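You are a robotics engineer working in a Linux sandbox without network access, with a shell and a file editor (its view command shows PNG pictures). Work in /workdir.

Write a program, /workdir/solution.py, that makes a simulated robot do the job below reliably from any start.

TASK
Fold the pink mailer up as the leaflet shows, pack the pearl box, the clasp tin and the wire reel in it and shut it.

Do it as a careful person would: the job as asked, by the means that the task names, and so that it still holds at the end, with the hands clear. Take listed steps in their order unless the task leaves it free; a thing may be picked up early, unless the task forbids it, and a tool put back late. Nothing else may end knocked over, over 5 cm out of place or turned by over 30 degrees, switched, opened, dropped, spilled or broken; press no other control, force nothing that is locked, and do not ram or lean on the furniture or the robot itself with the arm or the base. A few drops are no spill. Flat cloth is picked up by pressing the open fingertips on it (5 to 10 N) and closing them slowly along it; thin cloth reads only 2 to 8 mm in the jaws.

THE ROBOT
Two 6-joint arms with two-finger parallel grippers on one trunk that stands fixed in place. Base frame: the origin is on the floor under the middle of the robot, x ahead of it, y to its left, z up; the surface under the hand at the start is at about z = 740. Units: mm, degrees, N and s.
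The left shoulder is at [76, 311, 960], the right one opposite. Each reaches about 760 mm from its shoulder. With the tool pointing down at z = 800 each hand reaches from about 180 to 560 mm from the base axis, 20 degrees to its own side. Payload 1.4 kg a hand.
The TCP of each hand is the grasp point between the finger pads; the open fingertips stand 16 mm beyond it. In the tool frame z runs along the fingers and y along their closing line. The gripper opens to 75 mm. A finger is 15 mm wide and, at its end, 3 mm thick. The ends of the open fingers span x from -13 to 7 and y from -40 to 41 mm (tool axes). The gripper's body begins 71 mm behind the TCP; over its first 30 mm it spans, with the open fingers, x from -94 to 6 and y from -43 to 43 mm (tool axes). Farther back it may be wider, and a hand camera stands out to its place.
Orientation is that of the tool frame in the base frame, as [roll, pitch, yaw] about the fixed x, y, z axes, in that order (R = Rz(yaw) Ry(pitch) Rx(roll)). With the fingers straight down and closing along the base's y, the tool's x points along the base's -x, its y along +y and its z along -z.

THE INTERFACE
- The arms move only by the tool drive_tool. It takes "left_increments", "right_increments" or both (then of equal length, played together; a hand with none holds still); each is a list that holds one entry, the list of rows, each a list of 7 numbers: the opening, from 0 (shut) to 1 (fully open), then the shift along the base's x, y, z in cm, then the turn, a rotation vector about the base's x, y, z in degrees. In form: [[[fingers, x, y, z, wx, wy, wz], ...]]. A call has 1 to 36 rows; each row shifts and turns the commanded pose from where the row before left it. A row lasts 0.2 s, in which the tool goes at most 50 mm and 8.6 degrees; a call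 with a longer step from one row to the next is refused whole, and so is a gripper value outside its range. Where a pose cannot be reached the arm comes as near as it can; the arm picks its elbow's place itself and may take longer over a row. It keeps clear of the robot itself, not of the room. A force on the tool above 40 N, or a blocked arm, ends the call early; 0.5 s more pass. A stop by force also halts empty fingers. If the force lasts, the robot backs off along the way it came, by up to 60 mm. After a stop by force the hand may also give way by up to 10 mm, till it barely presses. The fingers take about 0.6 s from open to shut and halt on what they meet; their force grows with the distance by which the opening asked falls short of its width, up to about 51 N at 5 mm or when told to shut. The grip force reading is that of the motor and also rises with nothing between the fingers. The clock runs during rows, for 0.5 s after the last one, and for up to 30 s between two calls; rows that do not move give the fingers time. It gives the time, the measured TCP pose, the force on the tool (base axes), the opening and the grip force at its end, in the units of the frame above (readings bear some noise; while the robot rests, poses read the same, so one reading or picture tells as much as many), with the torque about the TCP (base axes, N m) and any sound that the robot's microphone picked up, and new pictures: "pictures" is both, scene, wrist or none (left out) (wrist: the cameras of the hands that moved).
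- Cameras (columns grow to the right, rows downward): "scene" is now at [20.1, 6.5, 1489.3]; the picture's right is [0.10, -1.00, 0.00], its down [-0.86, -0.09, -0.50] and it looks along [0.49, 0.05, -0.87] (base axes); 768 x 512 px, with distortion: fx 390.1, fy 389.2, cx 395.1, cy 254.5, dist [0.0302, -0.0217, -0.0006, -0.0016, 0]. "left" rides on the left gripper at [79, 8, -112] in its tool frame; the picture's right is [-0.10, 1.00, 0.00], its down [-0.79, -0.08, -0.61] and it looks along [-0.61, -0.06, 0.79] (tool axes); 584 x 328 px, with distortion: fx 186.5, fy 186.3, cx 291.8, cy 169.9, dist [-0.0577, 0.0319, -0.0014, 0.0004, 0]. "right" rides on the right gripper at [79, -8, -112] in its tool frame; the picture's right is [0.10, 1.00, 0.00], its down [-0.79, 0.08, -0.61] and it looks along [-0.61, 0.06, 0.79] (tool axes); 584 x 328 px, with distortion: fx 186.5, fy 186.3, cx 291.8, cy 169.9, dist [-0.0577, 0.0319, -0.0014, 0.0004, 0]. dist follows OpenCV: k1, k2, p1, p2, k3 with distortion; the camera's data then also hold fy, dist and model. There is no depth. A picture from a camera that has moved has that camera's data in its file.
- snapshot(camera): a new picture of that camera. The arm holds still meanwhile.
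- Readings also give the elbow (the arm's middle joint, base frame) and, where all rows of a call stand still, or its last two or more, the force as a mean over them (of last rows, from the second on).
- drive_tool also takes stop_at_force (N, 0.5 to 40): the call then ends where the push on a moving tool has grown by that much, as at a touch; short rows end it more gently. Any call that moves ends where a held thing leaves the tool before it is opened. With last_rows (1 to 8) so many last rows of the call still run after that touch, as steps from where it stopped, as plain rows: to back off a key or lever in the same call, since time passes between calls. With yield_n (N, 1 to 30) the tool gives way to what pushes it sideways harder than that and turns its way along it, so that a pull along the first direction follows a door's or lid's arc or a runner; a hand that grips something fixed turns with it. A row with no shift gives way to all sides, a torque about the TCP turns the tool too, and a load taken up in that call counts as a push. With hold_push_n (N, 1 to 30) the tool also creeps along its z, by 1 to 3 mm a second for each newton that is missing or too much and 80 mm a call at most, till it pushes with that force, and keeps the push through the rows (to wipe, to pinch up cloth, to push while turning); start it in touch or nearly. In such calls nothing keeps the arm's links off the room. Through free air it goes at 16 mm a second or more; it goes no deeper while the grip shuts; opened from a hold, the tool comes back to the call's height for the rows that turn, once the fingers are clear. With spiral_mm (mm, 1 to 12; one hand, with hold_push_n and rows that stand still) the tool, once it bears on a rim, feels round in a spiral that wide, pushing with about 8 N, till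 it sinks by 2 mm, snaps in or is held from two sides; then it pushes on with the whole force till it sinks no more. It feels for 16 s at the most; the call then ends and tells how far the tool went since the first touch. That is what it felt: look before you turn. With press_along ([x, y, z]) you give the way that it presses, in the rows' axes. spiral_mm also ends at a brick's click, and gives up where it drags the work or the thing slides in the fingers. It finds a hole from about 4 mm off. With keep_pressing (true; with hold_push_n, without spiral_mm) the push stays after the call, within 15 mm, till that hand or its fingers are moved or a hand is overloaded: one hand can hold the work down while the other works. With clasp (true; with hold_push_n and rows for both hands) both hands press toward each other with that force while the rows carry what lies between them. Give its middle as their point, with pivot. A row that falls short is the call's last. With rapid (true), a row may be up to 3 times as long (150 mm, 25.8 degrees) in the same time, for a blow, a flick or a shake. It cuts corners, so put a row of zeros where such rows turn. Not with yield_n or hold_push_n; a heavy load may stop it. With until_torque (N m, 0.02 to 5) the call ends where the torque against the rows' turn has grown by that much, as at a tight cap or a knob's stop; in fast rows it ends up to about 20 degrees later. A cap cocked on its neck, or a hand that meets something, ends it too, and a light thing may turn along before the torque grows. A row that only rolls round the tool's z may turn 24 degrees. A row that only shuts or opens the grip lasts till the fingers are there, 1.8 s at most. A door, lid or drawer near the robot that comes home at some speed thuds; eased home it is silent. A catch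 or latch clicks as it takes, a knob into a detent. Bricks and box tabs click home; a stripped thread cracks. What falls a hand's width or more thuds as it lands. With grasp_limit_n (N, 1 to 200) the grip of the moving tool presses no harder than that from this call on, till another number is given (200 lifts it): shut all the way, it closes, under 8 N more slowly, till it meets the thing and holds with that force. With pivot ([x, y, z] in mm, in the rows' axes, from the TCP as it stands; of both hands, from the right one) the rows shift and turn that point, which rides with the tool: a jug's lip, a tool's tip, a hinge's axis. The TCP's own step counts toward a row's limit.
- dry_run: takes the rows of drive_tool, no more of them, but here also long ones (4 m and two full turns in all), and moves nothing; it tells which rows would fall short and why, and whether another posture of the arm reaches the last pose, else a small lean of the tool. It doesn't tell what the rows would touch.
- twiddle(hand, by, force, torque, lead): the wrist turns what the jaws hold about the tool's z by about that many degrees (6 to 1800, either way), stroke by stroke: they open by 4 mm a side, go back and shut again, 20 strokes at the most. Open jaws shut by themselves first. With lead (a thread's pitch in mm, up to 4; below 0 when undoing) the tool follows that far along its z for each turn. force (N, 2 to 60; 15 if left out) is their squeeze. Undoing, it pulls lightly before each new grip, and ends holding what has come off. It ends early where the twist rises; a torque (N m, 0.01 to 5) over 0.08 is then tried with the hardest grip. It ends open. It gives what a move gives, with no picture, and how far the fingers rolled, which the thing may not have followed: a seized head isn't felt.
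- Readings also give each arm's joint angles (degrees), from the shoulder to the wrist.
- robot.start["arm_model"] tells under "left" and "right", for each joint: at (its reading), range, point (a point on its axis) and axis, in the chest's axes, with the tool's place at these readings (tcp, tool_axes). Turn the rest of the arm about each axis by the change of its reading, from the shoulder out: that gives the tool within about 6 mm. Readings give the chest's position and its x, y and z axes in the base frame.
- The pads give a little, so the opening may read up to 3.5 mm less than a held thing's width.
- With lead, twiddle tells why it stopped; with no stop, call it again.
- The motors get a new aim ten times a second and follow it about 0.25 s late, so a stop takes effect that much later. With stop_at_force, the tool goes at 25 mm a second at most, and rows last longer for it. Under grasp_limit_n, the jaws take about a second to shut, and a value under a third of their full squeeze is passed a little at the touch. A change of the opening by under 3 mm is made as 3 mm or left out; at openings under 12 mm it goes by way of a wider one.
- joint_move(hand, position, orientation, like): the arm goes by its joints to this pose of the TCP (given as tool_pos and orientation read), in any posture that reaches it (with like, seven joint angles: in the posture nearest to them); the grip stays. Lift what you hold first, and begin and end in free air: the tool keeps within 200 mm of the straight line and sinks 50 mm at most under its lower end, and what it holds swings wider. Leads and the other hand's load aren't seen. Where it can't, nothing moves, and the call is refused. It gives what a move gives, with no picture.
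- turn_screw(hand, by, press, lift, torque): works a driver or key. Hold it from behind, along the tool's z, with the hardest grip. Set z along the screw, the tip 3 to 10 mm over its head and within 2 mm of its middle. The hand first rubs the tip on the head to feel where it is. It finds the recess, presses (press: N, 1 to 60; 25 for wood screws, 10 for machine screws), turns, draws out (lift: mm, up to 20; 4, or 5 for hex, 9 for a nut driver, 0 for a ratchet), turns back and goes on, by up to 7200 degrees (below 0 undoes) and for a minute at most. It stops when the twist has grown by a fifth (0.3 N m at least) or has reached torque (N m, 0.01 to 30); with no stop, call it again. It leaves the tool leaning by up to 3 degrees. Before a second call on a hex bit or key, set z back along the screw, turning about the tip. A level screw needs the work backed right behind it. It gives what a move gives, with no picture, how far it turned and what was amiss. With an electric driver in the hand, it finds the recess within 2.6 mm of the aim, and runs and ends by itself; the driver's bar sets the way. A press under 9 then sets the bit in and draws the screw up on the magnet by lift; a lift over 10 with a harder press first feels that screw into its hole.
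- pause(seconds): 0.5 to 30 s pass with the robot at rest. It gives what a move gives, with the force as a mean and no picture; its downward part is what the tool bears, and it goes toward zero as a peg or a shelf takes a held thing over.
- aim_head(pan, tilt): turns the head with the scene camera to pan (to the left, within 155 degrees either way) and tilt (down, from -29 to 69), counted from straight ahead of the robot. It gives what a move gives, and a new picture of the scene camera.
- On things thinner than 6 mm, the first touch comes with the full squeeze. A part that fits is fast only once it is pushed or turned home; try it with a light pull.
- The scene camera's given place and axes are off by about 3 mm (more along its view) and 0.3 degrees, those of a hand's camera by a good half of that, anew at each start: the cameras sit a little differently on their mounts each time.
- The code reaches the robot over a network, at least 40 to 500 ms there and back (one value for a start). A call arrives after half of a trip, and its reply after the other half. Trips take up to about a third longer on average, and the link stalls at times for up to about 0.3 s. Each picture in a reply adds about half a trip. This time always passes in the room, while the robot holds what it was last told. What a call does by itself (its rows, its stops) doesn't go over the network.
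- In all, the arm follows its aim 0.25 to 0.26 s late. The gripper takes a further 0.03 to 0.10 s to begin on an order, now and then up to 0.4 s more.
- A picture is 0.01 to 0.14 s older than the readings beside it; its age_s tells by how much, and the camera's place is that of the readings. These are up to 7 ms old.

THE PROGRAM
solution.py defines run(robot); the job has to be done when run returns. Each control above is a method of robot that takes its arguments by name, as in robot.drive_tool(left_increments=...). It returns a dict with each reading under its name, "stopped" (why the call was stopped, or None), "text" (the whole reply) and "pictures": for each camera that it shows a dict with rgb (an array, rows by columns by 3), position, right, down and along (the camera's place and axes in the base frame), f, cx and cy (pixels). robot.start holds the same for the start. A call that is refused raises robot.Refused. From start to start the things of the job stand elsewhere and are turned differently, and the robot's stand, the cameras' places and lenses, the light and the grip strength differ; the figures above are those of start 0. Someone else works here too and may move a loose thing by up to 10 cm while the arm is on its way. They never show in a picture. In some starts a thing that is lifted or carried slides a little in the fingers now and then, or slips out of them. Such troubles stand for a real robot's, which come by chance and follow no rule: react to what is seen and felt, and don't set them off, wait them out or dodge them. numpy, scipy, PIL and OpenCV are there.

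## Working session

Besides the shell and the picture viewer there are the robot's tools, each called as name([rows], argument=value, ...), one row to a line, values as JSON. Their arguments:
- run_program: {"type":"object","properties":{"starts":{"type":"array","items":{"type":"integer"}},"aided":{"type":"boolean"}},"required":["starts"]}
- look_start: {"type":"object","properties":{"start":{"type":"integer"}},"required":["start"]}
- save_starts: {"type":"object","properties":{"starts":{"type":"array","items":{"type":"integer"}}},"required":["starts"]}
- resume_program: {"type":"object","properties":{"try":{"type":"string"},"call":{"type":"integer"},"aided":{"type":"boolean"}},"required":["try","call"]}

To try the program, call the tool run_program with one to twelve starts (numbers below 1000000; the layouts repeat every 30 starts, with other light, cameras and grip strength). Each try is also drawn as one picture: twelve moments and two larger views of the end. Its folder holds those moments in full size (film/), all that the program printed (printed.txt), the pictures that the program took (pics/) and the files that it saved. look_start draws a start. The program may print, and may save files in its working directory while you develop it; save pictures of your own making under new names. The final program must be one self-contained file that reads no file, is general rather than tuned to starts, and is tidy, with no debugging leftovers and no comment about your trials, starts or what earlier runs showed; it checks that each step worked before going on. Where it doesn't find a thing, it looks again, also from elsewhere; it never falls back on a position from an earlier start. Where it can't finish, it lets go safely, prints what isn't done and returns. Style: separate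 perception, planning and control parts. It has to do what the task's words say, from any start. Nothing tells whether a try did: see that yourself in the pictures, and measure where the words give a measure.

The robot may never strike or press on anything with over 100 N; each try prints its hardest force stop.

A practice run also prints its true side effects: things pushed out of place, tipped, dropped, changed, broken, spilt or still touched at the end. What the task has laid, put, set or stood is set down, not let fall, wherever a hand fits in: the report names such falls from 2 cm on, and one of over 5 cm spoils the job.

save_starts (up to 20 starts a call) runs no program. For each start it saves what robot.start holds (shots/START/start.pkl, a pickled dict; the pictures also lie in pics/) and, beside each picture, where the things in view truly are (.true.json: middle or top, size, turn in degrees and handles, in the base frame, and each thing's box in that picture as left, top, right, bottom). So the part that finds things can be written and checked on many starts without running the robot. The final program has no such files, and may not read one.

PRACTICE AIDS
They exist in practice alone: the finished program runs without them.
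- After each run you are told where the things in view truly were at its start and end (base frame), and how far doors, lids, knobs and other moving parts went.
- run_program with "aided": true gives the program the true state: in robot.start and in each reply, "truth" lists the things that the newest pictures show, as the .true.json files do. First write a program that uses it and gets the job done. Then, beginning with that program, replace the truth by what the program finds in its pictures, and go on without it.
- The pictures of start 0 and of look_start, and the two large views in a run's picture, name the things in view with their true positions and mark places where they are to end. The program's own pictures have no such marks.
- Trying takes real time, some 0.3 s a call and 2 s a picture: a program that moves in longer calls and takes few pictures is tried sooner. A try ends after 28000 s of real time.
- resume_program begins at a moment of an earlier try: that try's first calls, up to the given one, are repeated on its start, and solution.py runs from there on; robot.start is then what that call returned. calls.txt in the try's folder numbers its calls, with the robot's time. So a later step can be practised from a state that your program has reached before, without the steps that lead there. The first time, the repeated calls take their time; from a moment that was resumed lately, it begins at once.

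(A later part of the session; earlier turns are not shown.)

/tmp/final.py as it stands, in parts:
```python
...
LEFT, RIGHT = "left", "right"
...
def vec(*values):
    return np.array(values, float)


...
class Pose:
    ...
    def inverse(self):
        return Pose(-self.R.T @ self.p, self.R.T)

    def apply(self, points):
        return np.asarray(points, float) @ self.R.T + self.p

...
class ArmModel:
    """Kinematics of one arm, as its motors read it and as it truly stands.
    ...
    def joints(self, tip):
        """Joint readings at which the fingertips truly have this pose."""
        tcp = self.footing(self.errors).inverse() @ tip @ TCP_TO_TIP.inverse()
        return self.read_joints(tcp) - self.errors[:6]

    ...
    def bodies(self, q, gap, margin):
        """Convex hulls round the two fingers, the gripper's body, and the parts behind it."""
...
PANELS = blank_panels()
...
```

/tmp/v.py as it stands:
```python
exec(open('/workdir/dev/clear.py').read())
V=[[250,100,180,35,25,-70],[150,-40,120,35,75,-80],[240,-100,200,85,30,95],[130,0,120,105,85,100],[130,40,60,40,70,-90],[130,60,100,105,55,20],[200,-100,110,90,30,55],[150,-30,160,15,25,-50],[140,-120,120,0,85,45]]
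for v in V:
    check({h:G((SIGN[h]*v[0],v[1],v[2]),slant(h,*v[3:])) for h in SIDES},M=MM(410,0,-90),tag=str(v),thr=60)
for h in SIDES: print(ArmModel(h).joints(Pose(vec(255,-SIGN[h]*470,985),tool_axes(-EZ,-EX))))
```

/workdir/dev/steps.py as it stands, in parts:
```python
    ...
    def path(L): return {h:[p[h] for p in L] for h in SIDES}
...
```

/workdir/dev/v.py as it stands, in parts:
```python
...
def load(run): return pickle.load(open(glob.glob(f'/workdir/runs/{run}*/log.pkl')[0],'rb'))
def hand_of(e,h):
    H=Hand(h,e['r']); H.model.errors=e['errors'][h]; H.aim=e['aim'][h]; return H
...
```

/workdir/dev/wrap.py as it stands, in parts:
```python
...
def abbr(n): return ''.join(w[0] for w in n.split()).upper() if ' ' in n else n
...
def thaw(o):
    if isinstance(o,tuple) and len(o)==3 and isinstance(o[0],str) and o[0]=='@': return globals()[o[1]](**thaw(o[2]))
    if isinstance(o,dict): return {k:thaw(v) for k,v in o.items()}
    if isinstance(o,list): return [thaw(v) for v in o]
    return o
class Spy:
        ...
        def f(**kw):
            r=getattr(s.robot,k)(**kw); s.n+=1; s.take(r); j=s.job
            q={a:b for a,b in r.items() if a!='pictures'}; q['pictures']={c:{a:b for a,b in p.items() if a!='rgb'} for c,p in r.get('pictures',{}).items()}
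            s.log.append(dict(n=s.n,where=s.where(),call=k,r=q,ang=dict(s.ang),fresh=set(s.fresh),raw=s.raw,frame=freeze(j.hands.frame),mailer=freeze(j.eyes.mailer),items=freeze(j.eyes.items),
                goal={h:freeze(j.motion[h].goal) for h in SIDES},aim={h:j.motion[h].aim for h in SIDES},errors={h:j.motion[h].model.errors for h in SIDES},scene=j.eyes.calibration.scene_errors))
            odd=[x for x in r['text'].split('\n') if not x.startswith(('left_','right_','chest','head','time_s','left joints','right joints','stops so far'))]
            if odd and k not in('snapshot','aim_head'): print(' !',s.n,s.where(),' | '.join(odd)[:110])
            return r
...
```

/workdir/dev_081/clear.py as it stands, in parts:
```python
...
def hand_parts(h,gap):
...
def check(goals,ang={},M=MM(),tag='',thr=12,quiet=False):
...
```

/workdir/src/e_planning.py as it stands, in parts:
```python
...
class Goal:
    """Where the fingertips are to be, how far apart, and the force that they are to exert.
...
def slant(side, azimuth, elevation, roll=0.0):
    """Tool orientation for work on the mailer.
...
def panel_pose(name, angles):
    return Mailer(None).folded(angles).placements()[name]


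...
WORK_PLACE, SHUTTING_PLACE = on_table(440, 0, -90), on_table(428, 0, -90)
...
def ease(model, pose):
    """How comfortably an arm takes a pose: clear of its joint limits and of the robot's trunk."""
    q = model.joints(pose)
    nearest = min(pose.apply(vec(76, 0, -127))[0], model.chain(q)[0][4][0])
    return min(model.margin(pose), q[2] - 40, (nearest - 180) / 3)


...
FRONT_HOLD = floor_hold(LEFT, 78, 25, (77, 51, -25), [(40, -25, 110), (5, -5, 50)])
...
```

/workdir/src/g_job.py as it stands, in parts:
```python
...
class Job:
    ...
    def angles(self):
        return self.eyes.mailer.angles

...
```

```bash
cd /workdir && sed -n '1,215p' src/d_perception.py
```

```text
# ======================================================================================
# Perception
# ======================================================================================

class Picture:
    """An undistorted picture as maps of colour, with its camera and the pixels that are clear."""

    def __init__(self, shot):
        self.lens = np.array([[shot["f"], 0, shot["cx"]], [0, shot["fy"], shot["cy"]], [0, 0, 1]])
        axes = Rotation.from_matrix(np.column_stack([shot["right"], shot["down"], shot["along"]]))
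        self.camera = Pose(vec(*shot["position"]), axes.as_matrix())
        rgb = np.asarray(shot["rgb"], np.float32)
        size = [-(-n // 16) * 16 for n in rgb.shape[1::-1]]
        maps = cv2.initUndistortRectifyMap(self.lens, vec(*shot["dist"]), None, self.lens, size, cv2.CV_32FC1)
        inside = cv2.remap(np.ones(rgb.shape[:2], np.uint8), *maps, cv2.INTER_NEAREST)
        self.clear = cv2.erode(inside, np.ones((5, 5), np.uint8))
        rgb = cv2.GaussianBlur(cv2.remap(rgb, *maps, cv2.INTER_LINEAR), (0, 0), 0.6)
        red, green, blue = np.log(rgb + 8).transpose(2, 0, 1)
        self.light, self.warmth = (red + green + blue) / 3, red - blue
        magenta = red + blue - 2 * green
        card = cv2.erode((abs(magenta - 0.4) < 0.17).astype(np.uint8), np.ones((5, 5), np.uint8)) > 0
        level = np.median(magenta[card]) if card.sum() > 300 else 0.38
        self.pink = np.clip((magenta - level + 0.26) / 0.2, 0, 1) * (self.warmth > -0.3)

    def project(self, points, camera=None):
        """Pixels of points; those behind the camera land far outside the picture."""
        local = (camera or self.camera).inverse().apply(points)
        return local[..., :2] / np.maximum(local[..., 2:], 4) * self.lens.diagonal()[:2] + self.lens[:2, 2]

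    def at_height(self, pixel, z):
        ray = self.camera.R @ np.linalg.solve(self.lens, vec(*pixel, 1))
        return self.camera.p + ray * (z - self.camera.p[2]) / ray[2]

    def sample(self, values, points):
        return map_coordinates(values, np.moveaxis(self.project(points), -1, 0)[::-1], order=1)

    def hide(self, bodies):
        """Marks the pixels that convex bodies may cover."""
        for points in bodies:
            if self.camera.inverse().apply(points)[:, 2].max() > 15:
                cv2.fillConvexPoly(self.clear, cv2.convexHull(self.project(points).astype(np.int32)), 0)


class View:
    """A window of a picture in which a drawing of a model is compared with a map of what is seen."""

    def __init__(self, picture, seen, around, margin, coarseness=1):
        pixels, limit = picture.project(around), np.array(seen.shape[::-1])
        self.low = np.clip((pixels.min(0) - margin) // 16 * 16, 0, limit - 16).astype(int)
        high = np.clip((pixels.max(0) + margin) // 16 * 16 + 16, self.low + 16, limit).astype(int)
        window = np.s_[self.low[1]:high[1], self.low[0]:high[0]]
        self.picture, self.coarseness, self.levels = picture, coarseness, {}
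        self.seen, self.clear = seen[window].astype(np.float32), picture.clear[window].astype(np.float32)

    def misfit(self, layers, grain):
        """Drawing less picture, at `grain` pixels a cell. A layer is polygons and their value."""
        grain *= self.coarseness
        size = (self.seen.shape[1] // grain, self.seen.shape[0] // grain)
        if grain not in self.levels:
            self.levels[grain] = [cv2.resize(a, size, interpolation=cv2.INTER_AREA)
                                  for a in (self.seen * self.clear, self.clear)]
        seen, clear = self.levels[grain]
        canvas = np.zeros((size[1] * 4, size[0] * 4), np.uint8)
        for polygons, value in layers:
            corners = ((polygons - self.low + 0.5) * 4 / grain - 0.5) * 16
            cv2.fillPoly(canvas, corners.round().astype(np.int32), 255 * value, cv2.LINE_8, 4)
        drawn = cv2.resize(canvas, size, interpolation=cv2.INTER_AREA) * np.float32(1 / 255)
        return cv2.GaussianBlur(drawn * clear - seen, (0, 0), 1.0).ravel()


def fit(misfit, spread, step, grains):
    """Robust Gauss-Newton from coarse to fine: the best offsets and what the pictures tell of them.

    `step` is the change of each offset that moves the drawing by about a pixel.
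    """
    offsets, prior = np.zeros(len(spread)), np.diag(1 / vec(*spread) ** 2)
    for grain in grains:
        steps = 0.7 * grain * vec(*step)
        for _ in range(7):
            error = misfit(offsets, grain)
            slopes = np.array([misfit(offsets + d, grain) - misfit(offsets - d, grain)
                               for d in np.diag(steps)]) / (2 * steps[:, None])
            weighted = slopes * (3 / (1 + (error / 0.35) ** 2))
            information = weighted @ slopes.T
            change = np.linalg.solve(information + prior, -weighted @ error - prior @ offsets)
            offsets = offsets + np.clip(1.2 * change, -3 * steps, 3 * steps)
            if (abs(change) < 0.15 * steps).all():
                break
    return offsets, information


class MailerDrawing:
    """Draws the mailer as a camera sees it: pink faces, and cut edges that are not pink."""

    ORIGIN = vec(-240, -130)

    def __init__(self):
        self.chart = np.full((430, 480), -1, np.int32)
        for index, panel in enumerate(PANELS.values()):
            cv2.fillPoly(self.chart, [(panel.outline[:, :2] - self.ORIGIN).round().astype(np.int32)], index)
        self.outlines, owners, cuts = [], [], []
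        for index, (name, panel) in enumerate(PANELS.items()):
            corners = panel.outline
            points = np.vstack([np.linspace(a, b, int(np.linalg.norm(b - a) / 14) + 1, endpoint=False)
                                for a, b in zip(corners, np.roll(corners, -1, 0))])
            self.outlines.append(np.array([points + EZ * CARD / 2, points - EZ * CARD / 2]))
            joined = [p for n, p in PANELS.items() if p.parent and name in (n, p.parent)]
            for a, b in zip(points, np.roll(points, -1, 0)):
                if not any(abs((vec(a, b) - p.crease) @ p.outward).max() < 0.1 for p in joined):
                    owners.append(index)
                    cuts.append([a + EZ * CARD / 2, b + EZ * CARD / 2, b - EZ * CARD / 2, a - EZ * CARD / 2])
        self.owners, self.cuts = np.array(owners), np.array(cuts)

    def layers(self, mailer, picture, camera=None):
        poses = [mailer.frame @ pose for pose in mailer.placements().values()]
        camera = camera or picture.camera
        faces = [(face[None], 1) for pose, outline in zip(poses, self.outlines)
                 for face in picture.project(pose.apply(outline), camera)]
        origins, axes = np.array([pose.p for pose in poses]), np.array([pose.R for pose in poses])
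        cuts = self.cuts @ axes[self.owners].transpose(0, 2, 1) + origins[self.owners, None]
        outward = np.cross(cuts[:, 1] - cuts[:, 0], cuts[:, 0] - cuts[:, 3])
        outward /= np.linalg.norm(outward, axis=1, keepdims=True)
        middles = cuts.mean(1) + outward
        facing = ((camera.p - middles) * outward).sum(1) > 0
        cuts, middles = cuts[facing], middles[facing]
        starts, eye = (middles - origins[:, None]) @ axes, (camera.p - origins[:, None]) @ axes
        share = starts[..., 2] / (starts[..., 2] - eye[..., 2] + 1e-9)
        hits = starts[..., :2] + share[..., None] * (eye - starts)[..., :2] - self.ORIGIN
        hits = np.clip(hits, 0, (479, 429)).round().astype(int)
        struck = self.chart[hits[..., 1], hits[..., 0]] == np.arange(len(poses))[:, None]
        hidden = (struck & (share > 0) & (share < 1)).any(0)
        return faces + [(picture.project(cuts[~hidden], camera), 0)]


DRAWING = MailerDrawing()


def mailer_view(picture, mailer, margin=40, coarseness=1):
    return View(picture, picture.pink, mailer.corners(), margin, coarseness)


def mailer_misfit(views, mailer, grain):
    return np.concatenate([view.misfit(DRAWING.layers(mailer, view.picture), grain) for view in views])


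def mailer_cost(views, mailer, grain=2):
    return np.log1p((mailer_misfit(views, mailer, grain) / 0.35) ** 2).sum()


def fit_mailer(views, mailer, creases=(), grains=(4, 2, 1)):
    """The mailer moved on the table, and folded at the given creases, to match the pictures."""
    def changed(x):
        moved = Mailer(mailer.frame.turned(EZ * x[2], mailer.frame.p).shifted(vec(x[0], x[1], 0)), mailer.angles)
        return moved.folded({name: mailer.angles[name] + by for name, by in zip(creases, x[3:])})

    levers = [max(PANELS[name].length, {"back wall": 150, "lid": 130}.get(name, 50)) for name in creases]
    offsets, _ = fit(lambda x, grain: mailer_misfit(views, changed(x), grain),
                     [40, 40, 15] + [10] * len(creases), [2, 2, 0.8] + [150 / r for r in levers], grains)
    return changed(offsets)


def search_mailer(picture, mailer, yaws):
    """Looks for the mailer, folded as given, all over the picture and at all these headings."""
    card = cv2.morphologyEx((picture.pink > 0.5) * picture.clear, cv2.MORPH_OPEN, np.ones((3, 3), np.uint8))
    count, _, stats, middles = cv2.connectedComponentsWithStats(card)
    if count < 2 or stats[1:, cv2.CC_STAT_AREA].max() < 1500:
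        return None
    corners = mailer.placed(Pose(np.zeros(3))).corners()
    middle = (corners.min(0) + corners.max(0)) / 2
    spot = picture.at_height(middles[1 + stats[1:, cv2.CC_STAT_AREA].argmax()], TABLE_Z + middle[2])
    views = [View(picture, picture.pink, spot[None], 180)]
    guesses = [mailer.placed(on_table(*(spot - turn(EZ * yaw) @ middle)[:2], yaw)) for yaw in yaws]
    guesses = [fit_mailer(views, guess, grains=(8, 4)) for guess in guesses]
    return fit_mailer(views, min(guesses, key=lambda guess: mailer_cost(views, guess)), grains=(2, 1))


def mismatch(view, mailer):
    """Share of the mailer's area in the picture that the model fails to explain."""
    wrong = abs(view.misfit(DRAWING.layers(mailer, view.picture), 2)) > 0.6
    return 4 * wrong.sum() / max((view.seen * view.clear).sum(), 500)


def locate_mailer(picture, guesses, creases=()):
    """The guess that fits the picture best, sought farther afield if none fits well where it is."""
    views = [View(picture, picture.pink, np.vstack([guess.corners() for guess in guesses]), 100)]
    best = min((fit_mailer(views, guess, creases, (4, 2)) for guess in guesses), key=lambda m: mailer_cost(views, m))
    if mismatch(views[0], best) > 0.25:
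        elsewhere = search_mailer(picture, best, range(0, 360, 30))
        if elsewhere and mailer_cost(views, elsewhere) < 0.8 * mailer_cost(views, best):
            return elsewhere
    return best


def measure_creases(views, mailer, creases):
    """The mailer with these creases at the angles that the pictures show."""
    for name in creases:
        guess = mailer.angles[name]
        mailer = min((mailer.folded({name: angle}) for angle in np.r_[guess, -16:125:7]),
                     key=lambda m: mailer_cost(views, m) + ((m.angles[name] - guess) / 12) ** 2)
    return fit_mailer(views, mailer, creases, (2, 1))


def has_moved(picture, mailer):
    views = [mailer_view(picture, mailer)]
    seen = fit_mailer(views, mailer, grains=(8, 4, 2))
    return (apart(seen.frame, mailer.frame) > 8
            and mailer_cost(views, seen) < 0.8 * mailer_cost(views, mailer) - 30)


@dataclass
class Table:
    """The free depth of the table: from its front edge to the foot of the leaflet."""
    edge: float
    leaflet: float
```

```bash
cd /workdir && cat dev/fake.py; cat /tmp/f1.py; python3 dev/v.py 086_start8 67 78 r; python3 dev/v.py 086_start8 100 110 r;  python3 dev/v.py 086_start8 217 228 lr
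```

```text
import sys,pickle,json,glob,functools,collections
exec(open('/tmp/final.py').read())
np.set_printoptions(precision=0, suppress=True, linewidth=200)
src=open('/workdir/dev/clear.py').read(); exec(src[src.index('def MM'):src.index('import itertools')])
LAY={}
for s in range(30):
    t=json.load(open(glob.glob(f'/workdir/shots/{s}/pics/*scene*.true.json')[0])); t=t['things'] if isinstance(t,dict) else t
    LAY[s]={x['name']:x for x in t}
def where():
    f=sys._getframe()
    while f:
        if isinstance(f.f_locals.get('self'),Job) and f.f_code.co_name not in('work','look','<lambda>','play','aim'): return f.f_code.co_name
        f=f.f_back
class Robot:
    Refused=KeyError
    def __init__(s,n): s.start=pickle.load(open(f'/workdir/shots/{n}/start.pkl','rb')); s.t=0
    def pause(s,seconds): s.t+=seconds
    def aim_head(s,**k): pass
def fake(n,edge,leaflet,collide=False,first=0,last=99):
    R=Robot(n); job=Job(R); L=LAY[n]; e=job.eyes; m=L['pink mailer']; e.table=Table(edge,leaflet); e.mailer=Mailer(on_table(*m['centre'][:2],m['yaw'])); job.hands.frame=e.mailer.frame
    for it in e.items: it.pose=on_table(*L[it.name]['centre'][:2],L[it.name]['yaw'])
    def look(expected=None,cameras=()): e.mailer=e.mailer.folded(expected or {})
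    e.look=look; e.mailer_has_moved=lambda: False; e.spot=lambda c,i: []; job.holds=lambda s,i: True; job.calibrate=lambda v: None
    worst=collections.defaultdict(lambda:(99,)); hits=collections.defaultdict(lambda:(99,)); low=[]; counts=collections.Counter(); mode=['move']
    def play(aims,rest=0,**o):
        w=where(); R.t+=0.2*(max(len(a) for a in aims.values())+rest)+0.8; counts['calls']+=1
        if collide and mode[0]=='swing':
            for k in range(0,max(len(a) for a in aims.values()),1):
                G={h:Goal(e.mailer.frame.inverse()@job.motion[h].model.tip(aims[h][k][0] if h in aims else job.motion[h].model.joints(job.motion[h].goal.pose)),round(job.motion[h].goal.gap)) for h in SIDES}
                for d,nm in check(G,e.mailer.angles,e.mailer.frame,quiet=True)[:3]:
                    if 'joint' not in nm and (nm[0]+'.'!=nm[:2] or {'l':LEFT,'r':RIGHT}[nm[0]] in aims): hits[w,nm]=min(hits[w,nm],(round(d),k,len(list(aims.values())[0])))
        for h,a in aims.items():
            H=job.motion[h]; H.aim=a[-1][0]; H.q=H.model.joints(H.goal.pose); H.gap=H.goal.gap
            if w=='pinch_up' and H.gap==0: H.gap=66
    job.motion._play=play; job.motion.settle=lambda *a,**k: None
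    sw=job.motion._swing
    def swing(g,**o): mode[0]='swing'; sw(g,**o); mode[0]='move'
    job.motion.travel=swing
    Hand.tip=property(lambda H: H.goal.pose if hasattr(H,"goal") else H.model.tip(H.q))
    for h in SIDES:
        def aim(goal,H=job.motion[h],h=h):
            q=H.model.joints(goal.pose); w=where(); mg=min(H.model.margin(goal.pose),q[2]-35); k=(w,h[0]); worst[k]=min(worst[k],(round(mg),tuple(int(v) for v in q)))
            if w not in('pick','set_down'):
                for B in H.model.bodies(q,goal.gap,0)[:5]: low.extend([(*p[:2],w) for p in B[B[:,2]<762]])
            return Hand.aim_for(H,goal)
        job.motion[h].aim_for=aim
    drag=job.drag
    def fdrag(tr):
        drag(tr); a,b=[np.array([tr[h][k].p for h in SIDES]) for k in (0,-1)]; ang=lambda p: np.degrees(np.arctan2(*(p[1]-p[0])[1::-1]))
        e.mailer=e.mailer.placed(e.mailer.frame.turned(EZ*(ang(b)-ang(a)),a[0]).shifted(b[0]-a[0])); counts['drags']+=1
    job.drag=fdrag
    sd=job.set_down; parks=[]
    def fsd(s,i,spot): sd(s,i,spot); parks.append((i.name[:5],*map(int,spot[:2])))
    job.set_down=fsd
    err=''
    for i,(name,step) in enumerate(job.steps()):
        if i==0: job.hands.rest(clear_of_table); continue
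        if i>last: break
        try: step()
        except (Failure,Setback) as x: err=f'FAIL {i} {x}'; break
    return dict(err=err,worst=worst,hits=hits,low=low,counts=counts,t=R.t,parks=parks)
if __name__=='__main__':
    for edge,leaf in ((190,674),(340,815)):
        r=fake(8 if edge==190 else 16,edge,leaf,True); print(edge,r['err'],r['counts'],r['t'],r['parks'])
        print(' joints',[(k,v) for k,v in r['worst'].items() if v[0]<10])
        print(' hits',[(k,v) for k,v in r['hits'].items() if v[0]<12])
        P=np.array([p[:2] for p in r['low']]); print(' low',P.min(0),P.max(0),{p[2] for p in r['low'] if abs(p[1])>300})
import sys; sys.path.insert(0,'/workdir/dev')
from fake import *
for n,edge,leaf in ((8,190,674),(0,290,770),(15,340,815)):
    r=fake(n,edge,leaf,True,last=4); print(edge,r['err'],r['counts'],r['t'],r['parks'])
    print(' joints',[(k,v) for k,v in r['worst'].items() if v[0]<8])
    print(' hits',[(k,v) for k,v in r['hits'].items() if v[0]<12 and 'camx' not in k[1]])
67 pinch_up r[41 -85 59] e[1 2 -1] F[-2 1 0] g75 => [397, -1] -90 t0 
69 pinch_up r[43 -86 9] e[3 1 2] F[-1 2 -1] g75
70 pinch_up r[42 -88 6] e[2 -1 -1] F[-1 0 0] g75
71 pinch_up r[37 -87 6] e[-3 0 -1] F[0 1 -1] g75
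72 pinch_up r[40 -89 4] e[0 -2 -3] F[1 -1 1] g75
73 pinch_up r[38 -91 3] e[-2 -4 3] F[-5 -1 -21] g75
74 pinch_up r[39 -89 2] e[1 0 2] F[-4 1 -20] g66
75 pinch_up r[38 -59 4] e[1 20 -20] F[-2 2 -11] g0
76 pinch_up r[40 -87 71] e[0 0 -4] F[2 -4 1] g12 => [384, 2] -91 t0 
100 pinch_up r[41 -89 57] e[1 -2 -3] F[1 -1 0] g75 => [402, -3] -90 t0 FW3
102 pinch_up r[42 -88 7] e[2 -1 0] F[0 1 -1] g75
103 pinch_up r[41 -89 5] e[1 -2 -2] F[-1 1 0] g75
104 pinch_up r[40 -86 6] e[0 1 -1] F[0 1 0] g75
105 pinch_up r[37 -88 3] e[-3 -1 3] F[-3 -3 -18] g75
106 pinch_up r[38 -87 2] e[1 -1 2] F[-4 4 -21] g68
107 pinch_up r[41 -77 25] e[4 0 0] F[-3 4 -17] g59
108 pinch_up r[40 -87 74] e[0 0 -1] F[0 -3 1] g71 => [403, -3] -90 t0 FW21
217 tip_back_ l[2 -13 5] e[2 1 2] F[-2 1 -16] g0 r[74 107 38] e[4 5 6] F[-1 1 -2] g0
218 tip_back_ l[2 -14 5] e[2 0 2] F[-1 1 -16] g0 r[71 104 35] e[1 3 3] F[-1 1 -2] g0
219 tip_back_ l[2 -14 5] e[2 0 2] F[-1 0 -16] g0 r[71 103 34] e[1 2 1] F[-1 -3 -1] g0
220 tip_back_ l[2 -14 5] e[2 0 2] F[1 2 -16] g0 r[70 102 34] e[0 1 2] F[0 -5 0] g0
221 tip_back_ l[2 -14 5] e[2 0 2] F[1 1 -16] g0 r[69 19 39] e[-1 7 6] F[1 -9 -8] g0
222 tip_back_ l[2 -14 5] e[2 0 2] F[0 0 -15] g0 r[69 18 37] e[-1 6 5] F[-1 -6 -9] g0
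223 tip_back_ l[2 -14 5] e[2 0 2] F[0 1 -16] g0 r[69 18 36] e[-1 6 4] F[-1 -5 -10] g0
224 tip_back_ l[2 -14 5] e[2 0 2] F[0 1 -16] g0 r[69 17 35] e[-1 5 3] F[-1 -7 -10] g0
225 tip_back_ l[2 -14 5] e[2 0 2] F[0 2 -17] g0 r[69 16 35] e[-1 4 2] F[-1 -6 -12] g0
226 tip_back_ l[2 -14 5] e[2 0 2] F[0 1 -16] g0 r[169 73 72] e[-1 -2 5] F[2 4 -1] g0
227 finish l[2 -14 5] e[2 0 2] F[0 1 -18] g0 r[203 -51 192] e[2 -2 2] F[-1 -1 0] g0
228 finish l[0 -13 7] e[-2 1 2] F[0 1 0] g0 r[203 -51 192] e[2 -3 2] F[-1 -1 0] g0
```

```bash
cd /workdir && cat > dev/pinches.py <<'E'
import sys; sys.path.insert(0,'/workdir/dev')
from v import *
for pat in sys.argv[1:]:
  for d in sorted(glob.glob(f'/workdir/runs/{pat}*')):
    L=pickle.load(open(d+'/log.pkl','rb')); log=L['log']
    for lk in L['looks']:
        if lk['where']!='lift_flap': continue
        name=list(lk['expected'])[0]; es=[e for e in log if e['n']<=lk['n0'] and e['where']=='pinch_up' and 'left_tool_pos' in e['r']][-4:]
        h=lk['cameras'][0]; P=PANELS[name]; o=f"{d[-11:]} {es[0]['n']} {abbr(name)}"
        F=thaw(es[0]['frame'])
        for e in es[:3]:
            H=hand_of(e,h); t=F.inverse()@H.tip; y=t.R[:,1]*np.sign(t.R[:,1]@P.outward); f=F.R.T@H.force
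            i,u=t.p-y*H.gap/2,t.p+y*H.gap/2
            o+=f" | g{H.gap:.0f} in{(i-P.crease)@P.outward:.0f},{i[2]:.1f} out{(u-P.crease)@P.outward-P.length:.0f},{u[2]:.1f} F{f@P.outward:.0f},{f[2]:.0f} m{e['r'][h+'_gripper_force']:.0f}"
        a=thaw(lk['after']); b=thaw(lk['before']); print(o,f"=> {a.angles[name]:.0f} mv{(b.frame.R.T@(a.frame.p-b.frame.p))@P.outward:.0f}")
E
python3 dev/pinches.py 084 086
```

```text
/086_start0 81 FW | g75 in-6,4.4 out6,0.2 F-3,-18 m0 | g68 in-6,4.6 out-1,-0.3 F-4,-17 m10 | g0 in-4,6.5 out-67,6.5 F-2,-11 m39 => 11 mv11
/086_start0 93 FW | g75 in-8,4.9 out4,0.6 F-3,-19 m0 | g66 in-7,4.7 out-4,0.4 F-4,-17 m10 | g57 in-2,8.0 out-22,45.7 F-5,-18 m6 => 29 mv-2
/086_start0 106 LIW | g74 in-5,5.4 out7,3.0 F3,-19 m0 | g69 in-6,5.0 out2,2.5 F-2,-20 m6 | g57 in-3,6.4 out-21,43.2 F-4,-16 m10 => 18 mv-2
/086_start0 116 RIW | g75 in-7,4.9 out6,2.8 F2,-24 m0 | g70 in-6,4.9 out3,2.8 F-1,-20 m5 | g0 in-3,5.3 out-65,5.3 F-0,-11 m15 => 11 mv13
/086_start0 128 RIW | g74 in-6,5.3 out7,2.9 F4,-19 m0 | g67 in-4,4.8 out2,2.6 F-2,-19 m5 | g61 in-2,6.2 out-17,45.8 F-5,-18 m9 => 23 mv3
/086_start0 153 RLW | g67 in-7,7.1 out8,4.6 F2,-21 m0 | g58 in-7,7.4 out-1,5.0 F-4,-22 m6 | g50 in-2,9.8 out-17,42.5 F-4,-18 m9 => 23 mv1
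086_start15 78 FW | g74 in-7,5.3 out5,1.1 F-1,-21 m0 | g69 in-7,4.5 out-1,0.8 F-6,-21 m6 | g65 in-7,6.6 out-21,48.6 F-1,-19 m4 => 24 mv-1
086_start15 91 LIW | g74 in-6,6.2 out7,3.8 F2,-20 m0 | g66 in-3,6.1 out1,3.8 F-2,-18 m9 | g59 in-3,8.1 out-19,46.4 F-4,-19 m6 => 19 mv-0
086_start15 104 RIW | g74 in-6,5.1 out7,2.8 F2,-16 m0 | g66 in-5,5.0 out-0,2.6 F-2,-17 m9 | g59 in-5,6.6 out-21,44.4 F-5,-18 m6 => 21 mv-3
086_start15 138 RLW | g67 in-8,7.2 out6,4.5 F-1,-22 m0 | g62 in-8,7.3 out2,4.7 F-6,-25 m6 | g0 in-5,7.8 out-58,7.8 F1,-16 m42 => 1 mv5
086_start15 148 RLW | g67 in-7,6.7 out8,4.2 F-0,-23 m0 | g65 in-8,7.5 out4,4.9 F-7,-23 m5 | g0 in-6,8.1 out-58,8.1 F-0,-15 m29 => 1 mv7
086_start15 167 RLW | g68 in-8,7.0 out7,4.4 F-1,-21 m0 | g60 in-8,7.1 out-0,4.8 F-7,-23 m8 | g48 in-1,10.2 out-18,42.4 F-1,-21 m6 => 21 mv-0
/086_start8 73 FW | g75 in-3,4.3 out9,1.7 F1,-21 m0 | g66 in-1,3.7 out2,1.1 F-1,-20 m7 | g0 in2,4.1 out-61,4.1 F-2,-11 m22 => 0 mv13
/086_start8 85 FW | g74 in-3,4.1 out8,1.6 F1,-17 m0 | g64 in1,4.4 out3,1.7 F-1,-15 m7 | g0 in2,4.0 out-61,4.0 F-1,-8 m31 => 3 mv13
/086_start8 105 FW | g75 in-5,4.1 out6,1.4 F3,-18 m0 | g68 in-4,3.7 out1,1.2 F-4,-21 m12 | g59 in-2,5.8 out-20,44.3 F-4,-17 m7 => 21 mv-2
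/086_start8 118 LIW | g75 in-5,4.6 out8,2.4 F3,-19 m0 | g67 in-4,4.5 out1,2.2 F-2,-18 m5 | g57 in-4,6.6 out-21,43.4 F-4,-16 m5 => 20 mv-2
/086_start8 128 RIW | g74 in-5,3.5 out7,1.1 F3,-22 m0 | g64 in-3,3.5 out-1,1.3 F-2,-20 m8 | g55 in-0,7.6 out-21,44.0 F-3,-19 m6 => 21 mv0
/086_start8 162 RLW | g67 in-7,4.5 out8,2.1 F3,-19 m0 | g60 in-7,5.3 out1,2.9 F-3,-21 m11 | g50 in-3,7.5 out-17,39.8 F-3,-18 m7 => 20 mv0
```

```bash
cd /workdir && sed -n '/^def MM/,/^import itertools/p' dev/clear.py; cat > /tmp/s1.py <<'E'
import sys; sys.path.insert(0,'/workdir/dev')
from fake import *
m=ArmModel(RIGHT); ang={'back wall':84,'left inner wall':20,'right inner wall':20,'left back ear':-8,'right back ear':-8}
res=[]
for az,el,roll in product((50,60,70,80),(25,32,40,48),(-90,-75,-55,-35,-10,20)):
    R=slant(RIGHT,az,el,roll); w=[]
    for Y,a in ((-135,20),(-90,40)):
        g=Goal(Pose(vec(-10,Y,7),R)); p=WORK_PLACE@g.pose
        w.append(ease(m,p))
    B=m.bodies(m.joints(WORK_PLACE@Pose(vec(-10,-135,7),R)),0,0); low=min(b[:,2].min() for b in B[2:])-740
    wedge=np.degrees(np.arctan2(R[1,2],-R[2,2]))
    if min(w)>3 and low>8: res.append((az,el,roll,round(wedge),round(min(w)),round(low),round(B[0][:,2].min()-740),round(B[1][:,2].min()-740),m.joints(p)))
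for r in res: print(r)
E
python3 /tmp/s1.py
```

```text
def MM(cx=400,cy=0,yaw=-90): return Pose(vec(cx,cy,740),turn(EZ*yaw))
def _box(x,y,z,st=9):
    g=[np.linspace(a,b,max(2,int((b-a)/st)+2)) for a,b in (x,y,z)]
    P=np.stack(np.meshgrid(*g),-1).reshape(-1,3); m=np.zeros(len(P),bool)
    for k,(a,b) in enumerate((x,y,z)): m|=(P[:,k]==a)|(P[:,k]==b)
    return P[m]
def _cyl(a,b,r,st=12):
    a=vec(*a);b=vec(*b);d=unit(b-a);u=unit(np.cross(d,vec(.3,.5,.81)));v=np.cross(d,u)
    return np.array([a+(b-a)*t+r*(u*cos(p)+v*sin(p)) for t in np.linspace(0,1,int(np.linalg.norm(b-a)/st)+2) for p in np.linspace(0,360,max(4,int(6.3*r/st)),endpoint=False)])
import functools
@functools.lru_cache(None)
def hand_parts(h,gap):
    def fing(ds):
        F=[]
        for d in ds:
            th=3+d*0.17
            for x in np.linspace(-5-0.95*d,4,int(d/7)+3):
                for y in (0,th):
                    F+=[(x,gap/2+y,-d),(x,-gap/2-y,-d)]
        return np.array(F)
    cy=-8*SIGN[h]
    return dict(tip=fing([0,4,8]),finger=fing(np.linspace(16,87,13)),body=_box((-97,3),(-43,43),(-117,-87)),motor=_cyl((-47,0,-117),(-47,0,-215),31),
                cam=np.vstack([_box((62,92),(cy-13,cy+13),(-150,-124)),_cyl((-20,0,-150),(70,cy,-138),5)]))
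def hand_pts(h,g,M):
    m=ArmModel(h); w=M@g.pose; q=m.joints(w); pts=m.chain(q)[0]; Mi=M.inverse()
    P={k:g.pose.apply(v) for k,v in hand_parts(h,g.gap).items()}
    P['wrist']=Mi.apply(_cyl(pts[4]+0.35*(pts[4]-pts[3]),pts[3]+0.4*(pts[3]-pts[4]),36)); P['fore']=Mi.apply(_cyl(pts[3],pts[3]+0.8*(pts[2]-pts[3]),36,18))
    ax=m.chain(q)[1][4]*-SIGN[h]
    P['j5']=Mi.apply(_cyl(pts[4]+ax*30,pts[4]+ax*100,31))
    return P,q
def pdist(P,name,pose):
    L=pose.inverse().apply(P); O=PANELS[name].outline[:,:2]; A=O; B=np.roll(O,-1,0); E=B-A; D=L[:,None,:2]-A
    t=np.clip((D*E).sum(-1)/(E*E).sum(-1),0,1); d=np.linalg.norm(D-t[...,None]*E,axis=-1).min(1)
    ins=(((A[:,1]>L[:,1:2])!=(B[:,1]>L[:,1:2]))&(L[:,:1]<A[:,0]+(L[:,1:2]-A[:,1])*E[:,0]/(E[:,1]+1e-9))).sum(1)%2==1
    d[ins]=0; r=np.hypot(d,L[:,2]).min()-1.5
    z=L[ins,2]
    if len(z) and z.min()<0<z.max() and r<5: r=-min(-z.min(),z.max())
    return r
def check(goals,ang={},M=MM(),tag='',thr=12,quiet=False):
    from scipy.spatial import cKDTree
    pl=Mailer(M).folded(ang).placements(); H={}; out=[]; o=''
    OL={n:pl[n].apply(PANELS[n].outline) for n in PANELS}; lo={n:v.min(0) for n,v in OL.items()}; hi={n:v.max(0) for n,v in OL.items()}
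    for h,g in goals.items():
        H[h],q=hand_pts(h,g,M); m=ArmModel(h); w=g.seen_from(M); d=1.06*m.wind_up(q,w.force,w.pose.apply(w.contact))
        mg=min(m.margin(w.pose),(q+d-JOINT_LOW).min(),(JOINT_HIGH-q-d).min(),q[2]-35)
        o+=f' {h[0]} q{q} mg{mg:.0f} wind{np.linalg.norm(m.read_tcp(q).p-m.read_tcp(q+d).p):.0f}'; out.append((mg+5,h[0]+'.joint'))
        for k,P in H[h].items():
            if k=='tip': continue
            lo_,hi_=P.min(0),P.max(0)
            if k!='finger': out.append((P[:,2].min(),f'{h[0]}.{k}-table'))
            W=M.apply(P); out.append((np.hypot(np.maximum(W[:,0]-156,0),np.maximum(abs(W[:,2]-886)-7,0)).min(),f'{h[0]}.{k}-plate'))
            for n in PANELS:
                if ((lo[n]-hi_)>35).any() or ((lo_-hi[n])>35).any(): continue
                if k=='finger' and pl[n].apply(PANELS[n].outline)[:,2].max()<4: continue
                out.append((pdist(P,n,pl[n])+(5 if k=='finger' else 0),f'{h[0]}.{k}-{n}'))
    if len(H)==2:
        T={k:cKDTree(v) for k,v in H[RIGHT].items()}
        for a,P in H[LEFT].items():
            for b in T: out.append((T[b].query(P)[0].min()-10,f'{a}-{b}'))
    for h,g in goals.items():
        w=M@g.pose; out.append(((w.apply(vec(76,0,-127))[0]-170)/2,h[0]+'.camx')); mm=ArmModel(h); out.append(((mm.chain(mm.joints(w))[0][4][0]-175)/2,h[0]+'.wx'))
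    out.sort()
    if not quiet: print(tag,o,'|',', '.join(f'{n} {d:.0f}' for d,n in out if d<thr and 'joint' not in n))
    return out
import itertools
(50, 40, -55, 37, 6, 33, 5, 3, array([ 53.,  36., 141., -47.,  92., -53.]))
(50, 40, -35, 37, 10, 28, 4, 3, array([ 51.,  34., 140., -44.,  91., -35.]))
(50, 40, -10, 37, 14, 16, 4, 4, array([ 47.,  33., 139., -42.,  88., -12.]))
(50, 40, 20, 37, 4, 16, 3, 4, array([ 43.,  34., 138., -42.,  85.,  15.]))
(50, 48, -90, 30, 4, 41, 7, 5, array([ 55.,  35., 140., -37.,  93., -87.]))
(50, 48, -75, 30, 6, 41, 6, 4, array([ 54.,  34., 138., -34.,  93., -72.]))
(50, 48, -55, 30, 10, 45, 5, 4, array([ 53.,  33., 135., -30.,  92., -53.]))
(50, 48, -35, 30, 15, 48, 5, 4, array([ 51.,  32., 133., -27.,  90., -34.]))
(50, 48, -10, 30, 15, 37, 4, 4, array([ 48.,  32., 131., -25.,  88., -12.]))
(50, 48, 20, 30, 5, 37, 4, 4, array([ 43.,  32., 131., -25.,  86.,  15.]))
(60, 32, -75, 39, 4, 15, 6, 4, array([ 49.,  45., 148., -71.,  81., -81.]))
(60, 32, -55, 39, 7, 20, 5, 3, array([ 48.,  42., 147., -66.,  80., -61.]))
(60, 40, -90, 31, 5, 28, 7, 5, array([ 50.,  40., 146., -56.,  82., -97.]))
(60, 40, -75, 31, 7, 28, 6, 4, array([ 50.,  38., 145., -52.,  82., -82.]))
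(60, 40, -55, 31, 10, 33, 5, 3, array([ 49.,  35., 143., -47.,  81., -62.]))
(60, 40, -35, 31, 15, 28, 4, 3, array([ 47.,  34., 140., -44.,  80., -43.]))
(60, 40, -10, 31, 21, 16, 4, 4, array([ 44.,  33., 138., -40.,  78., -21.]))
(60, 40, 20, 31, 10, 16, 3, 4, array([ 40.,  34., 136., -39.,  75.,   7.]))
(60, 48, -90, 24, 8, 41, 7, 5, array([ 50.,  35., 141., -38.,  84., -97.]))
(60, 48, -75, 24, 10, 41, 6, 4, array([ 50.,  33., 139., -34.,  84., -82.]))
(60, 48, -55, 24, 14, 45, 5, 4, array([ 50.,  32., 136., -30.,  83., -63.]))
(60, 48, -35, 24, 18, 48, 5, 4, array([ 48.,  32., 133., -27.,  82., -44.]))
(60, 48, -10, 24, 22, 37, 4, 4, array([ 45.,  32., 131., -24.,  80., -21.]))
(60, 48, 20, 24, 11, 37, 4, 4, array([ 41.,  33., 129., -22.,  77.,   6.]))
(70, 32, -90, 29, 7, 14, 7, 4, array([  43.,   48.,  148.,  -71.,   68., -105.]))
(70, 32, -75, 29, 11, 15, 6, 4, array([ 44.,  45., 148., -68.,  68., -90.]))
(70, 32, -55, 29, 14, 20, 5, 3, array([ 43.,  41., 146., -62.,  67., -70.]))
(70, 40, -90, 22, 11, 28, 7, 5, array([  45.,   40.,  146.,  -53.,   71., -107.]))
(70, 40, -75, 22, 12, 28, 6, 4, array([ 45.,  37., 145., -49.,  71., -92.]))
(70, 40, -55, 22, 16, 33, 5, 3, array([ 45.,  35., 142., -44.,  71., -72.]))
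(70, 40, -35, 22, 20, 28, 4, 3, array([ 43.,  34., 139., -40.,  70., -53.]))
(70, 40, -10, 22, 27, 16, 4, 4, array([ 41.,  33., 136., -35.,  68., -30.]))
(70, 40, 20, 22, 17, 16, 3, 4, array([ 37.,  35., 133., -33.,  65.,  -3.]))
(70, 48, -90, 17, 10, 41, 7, 5, array([  46.,   34.,  141.,  -35.,   74., -108.]))
(70, 48, -75, 17, 15, 41, 6, 4, array([ 47.,  33., 139., -32.,  75., -93.]))
(70, 48, -55, 17, 18, 45, 5, 4, array([ 46.,  32., 136., -27.,  74., -73.]))
(70, 48, -35, 17, 23, 48, 5, 4, array([ 45.,  32., 133., -24.,  74., -54.]))
(70, 48, -10, 17, 29, 37, 4, 4, array([ 42.,  32., 129., -20.,  72., -31.]))
(70, 48, 20, 17, 18, 37, 4, 4, array([ 39.,  34., 126., -17.,  70.,  -4.]))
(80, 25, -55, 20, 6, 8, 5, 3, array([ 36.,  47., 146., -70.,  51., -77.]))
(80, 32, -75, 16, 18, 15, 6, 4, array([  38.,   43.,  146.,  -59.,   56., -100.]))
(80, 32, -55, 16, 21, 20, 5, 3, array([ 38.,  40., 144., -54.,  56., -80.]))
(80, 40, -75, 12, 15, 28, 6, 4, array([  40.,   37.,  142.,  -42.,   61., -103.]))
(80, 40, -55, 12, 22, 33, 5, 3, array([ 40.,  35., 140., -37.,  61., -83.]))
(80, 40, -35, 12, 26, 28, 4, 3, array([ 40.,  34., 137., -33.,  60., -64.]))
(80, 40, -10, 12, 33, 16, 4, 4, array([ 38.,  34., 132., -28.,  59., -40.]))
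(80, 40, 20, 12, 25, 16, 3, 4, array([ 35.,  36., 128., -24.,  57., -13.]))
(80, 48, -75, 9, 13, 41, 6, 4, array([  43.,   33.,  137.,  -26.,   66., -105.]))
(80, 48, -55, 9, 23, 45, 5, 4, array([ 43.,  32., 134., -22.,  66., -84.]))
(80, 48, -35, 9, 27, 48, 5, 4, array([ 42.,  32., 131., -18.,  66., -65.]))
(80, 48, -10, 9, 34, 37, 4, 4, array([ 40.,  33., 126., -14.,  65., -42.]))
(80, 48, 20, 9, 25, 37, 4, 4, array([ 37.,  35., 122., -10.,  63., -15.]))
```

```bash
cd /workdir && cat > /tmp/s2.py <<'E'
import sys; sys.path.insert(0,'/workdir/dev')
from fake import *
m=ArmModel(RIGHT); ang={'back wall':84,'left inner wall':20,'right inner wall':20,'left back ear':-8,'right back ear':-8}
def pushed(g):
    P=g.pose.apply(np.vstack([hand_parts(RIGHT,0)[k] for k in('tip','finger')])); dy=-56.5-P[:,1]; r=np.hypot(dy,P[:,2]-1.5); a=np.degrees(np.arctan2(P[:,2]-1.5,dy))+np.degrees(1.5/r)
    return a[r<63].max() if (r<63).any() else 0
def arc(S,X0,E=(50,32,-75)):
    G=[]
    for a in (20,30,45,60,75,90,105,120,135,150):
        R=slant(RIGHT,*(vec(*S)+(vec(*E)-S)*np.clip((a-45)/105,0,1)))
        wall=panel_pose('front wall',{'front wall':a}); r=np.interp(a,(20,30,45,60,90),(0,0,0,35,50))
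        if a<50:
            Ys=np.arange(-135,-60,1.); As=[pushed(Goal(Pose(vec(X0,Y,8),R))) for Y in Ys]; Y=Ys[np.argmax(np.array(As)>=a)]; p=vec(X0,Y,8)
        else: p=wall.apply(vec(X0,-56.5-r,-5))
        g=Goal(Pose(p,R)); G.append((a,pushed(g),g))
    return G
for S,X0 in (((62,36,-75),-28),((62,36,-75),0),((62,36,-75),30),((55,44,-75),-28),((55,44,-60),-28),((55,44,-60),0),((50,46,-85),-28),((50,46,-70),-28),((62,40,-60),-28),((75,64,-20),-28)):
    G=arc(S,X0); worst={}
    for a,b,g in G:
        for d,n in check({RIGHT:g,LEFT:FRONT_HOLD.goal},{**ang,'front wall':b},WORK_PLACE,quiet=True):
            if d<14 and 'finger-front wall' not in n and not n.startswith('l.') and d<worst.get(n,(99,))[0]: worst[n]=(round(d),a)
    print(S,X0,[(int(g.pose.p[1]),round(b)) for a,b,g in G[:6]],worst)
E
python3 /tmp/s2.py; python3 dev/v.py 086_start8 240 248 lr
```

```text
(62, 36, -75) -28 [(-114, 20), (-105, 32), (-90, 45), (-78, 64), (-72, 77), (-61, 91)] {'r.wrist-plate': (0, 20), 'r.fore-plate': (12, 20)}
(62, 36, -75) 0 [(-114, 20), (-105, 32), (-90, 45), (-78, 64), (-72, 77), (-61, 91)] {'r.wrist-plate': (0, 20)}
(62, 36, -75) 30 [(-114, 20), (-105, 32), (-90, 45), (-78, 64), (-72, 77), (-61, 91)] {'r.wrist-plate': (0, 20)}
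(55, 44, -75) -28 [(-115, 21), (-107, 31), (-91, 47), (-78, 64), (-72, 77), (-61, 91)] {'r.wrist-plate': (14, 20)}
(55, 44, -60) -28 [(-114, 20), (-106, 30), (-93, 45), (-78, 64), (-72, 76), (-61, 91)] {'r.cam-right front ear': (12, 45)}
(55, 44, -60) 0 [(-114, 20), (-106, 30), (-93, 45), (-78, 64), (-72, 76), (-61, 91)] {}
(50, 46, -85) -28 [(-114, 22), (-105, 32), (-90, 45), (-78, 64), (-72, 77), (-61, 91)] {'r.wrist-plate': (9, 20), 'r.motor-plate': (13, 20)}
(50, 46, -70) -28 [(-115, 21), (-106, 31), (-90, 45), (-78, 64), (-72, 76), (-61, 91)] {}
(62, 40, -60) -28 [(-114, 23), (-106, 33), (-93, 45), (-78, 65), (-72, 76), (-61, 91)] {'r.cam-right front ear': (10, 45), 'r.cam-front wall': (14, 45)}
(75, 64, -20) -28 [(-120, 20), (-116, 31), (-106, 45), (-78, 74), (-72, 79), (-61, 91)] {'body-body': (13, 60)}
240 hold_down l[-77 24 6] e[1 -1 3] F[3 1 -19] g0 r[204 -51 192] e[2 -3 2] F[0 -1 0] g0
241 tip_front l[-77 24 6] e[1 -1 3] F[1 -1 -17] g0 r[-33 -137 82] e[0 -2 2] F[-4 3 0] g0
242 tip_front l[-77 23 6] e[1 -2 3] F[0 0 -16] g0 r[-34 -140 15] e[0 -5 4] F[1 0 -1] g0
243 tip_front l[-77 23 6] e[1 -2 3] F[0 1 -16] g0 r[-30 -136 6] e[4 -1 -4] F[-1 1 -2] g0
244 tip_front l[-77 23 6] e[1 -2 3] F[0 0 -16] g0 r[-35 -134 10] e[-1 2 0] F[1 -1 -1] g0
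245 tip_front l[-77 23 6] e[1 -2 3] F[1 -1 -16] g0 r[-32 -134 9] e[2 1 -1] F[-1 0 0] g0
246 tip_front l[-84 57 14] e[-6 32 11] F[-1 -3 1] g0 r[-13 -58 8] e[15 -44 -22] F[1 -1 2] g0
247 fold_fron l[-87 47 8] e[-2 -5 -3] F[0 -1 0] g0 r[-10 -57 4] e[0 0 0] F[1 0 0] g0
248 fold_fron l[-87 46 7] e[-2 -6 -3] F[0 -1 0] g0 r[40 -89 82] e[4 -2 -4] F[1 1 4] g0
```

```bash
cd /workdir && ls runs/086_start0/pics | head -8; ls runs/086_start0/pics | tail -4; cat src/d2_calibration.py | sed -n 1,45p; python3 - <<'E'
import pickle
L=pickle.load(open('/workdir/runs/086_start0/log.pkl','rb'))
k=[(e['n'],e['call'],list(e['r']['pictures'])) for e in L['log'] if e['r']['pictures']]
print(len(k),k[:6],k[-3:]); print(L['log'][k[-1][0]-1]['r']['pictures'])
E
du -sh runs; df -h /workdir | tail -1
```

```text
000_left.json
000_left.png
000_right.json
000_right.png
000_scene.json
000_scene.png
001_scene.json
001_scene.png
372_left.json
372_left.png
373_right.json
373_right.png
@dataclass
class Sighting:
    """A camera's pose against the flat blank, as one picture shows it."""
    side: str        # None for the scene camera
    q: np.ndarray
    mount: Pose
    picture: Picture
    placing: int     # which of the blank's places it shows
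    pose: Pose = None
    weight: np.ndarray = None


def nudged(pose, offsets):
    return pose @ Pose(offsets[:3], turn(offsets[3:]))


class Calibration:
    """Finds the errors of both arms and of the scene camera from pictures of the flat blank."""

    SCENE_SPREAD = vec(3, 3, 5, 0.3, 0.3, 0.3)
    SCATTER = vec(0.9, 0.9, 0.9, 0.3, 0.3, 0.3)    # of a hand camera about its arm's model

    def __init__(self, models):
        self.models, self.scene_errors = models, np.zeros(6)
        self.placings, self.sightings = [], []

    def camera(self, sighting, errors=None):
        if sighting.side is None:
            return nudged(sighting.mount, self.scene_errors if errors is None else errors[None])
        return self.models[sighting.side].camera(sighting.q, sighting.mount, errors and errors[sighting.side])

    def measure(self, sighting, spread, grains):
        """Moves the camera till the blank, drawn where it is believed to lie, matches the picture."""
        blank, picture = Mailer(self.placings[sighting.placing]), sighting.picture
        camera = picture.camera = self.camera(sighting)
        view = mailer_view(picture, blank, 16 + 8 * grains[0])
        reach = np.linalg.norm(blank.corners() - camera.p, axis=1).mean() / picture.lens[0, 0]
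        step = vec(0.7 * reach, 0.7 * reach, 1.5 * reach, *vec(45, 45, 110) / picture.lens[0, 0])
        offsets, information = fit(
            lambda x, grain: view.misfit(DRAWING.layers(blank, picture, nudged(camera, x)), grain),
            spread, step, grains)
        picture.camera = nudged(camera, offsets)
        sighting.pose = blank.frame.inverse() @ picture.camera
        doubt = np.linalg.inv(information * (0.5 if sighting.side else 0.2) + np.eye(6) * 1e-4)
        doubt += np.diag(self.SCATTER ** 2) * bool(sighting.side)
80 [(1, 'aim_head', ['scene']), (3, 'snapshot', ['scene']), (4, 'drive_tool', ['right', 'left']), (5, 'drive_tool', ['right', 'left']), (6, 'drive_tool', ['right', 'left']), (7, 'drive_tool', ['right', 'left'])] [(341, 'snapshot', ['scene']), (342, 'snapshot', ['left']), (343, 'snapshot', ['right'])]
{'right': {'position': array([ 362.4, -343.8,  969.3]), 'right': array([-0.9807,  0.1888, -0.0508]), 'down': array([-0.0213,  0.1552,  0.9876]), 'along': array([ 0.1943,  0.9696, -0.1482]), 'f': 186.5, 'cx': 291.8, 'cy': 169.9, 'fy': 186.3, 'dist': array([-0.0577,  0.0319, -0.0014,  0.0004,  0.    ]), 'model': 'radial', 'age_s': 0.038}}
2.7G	runs
/dev/vda        252G  4.4G   77G   6% /
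```

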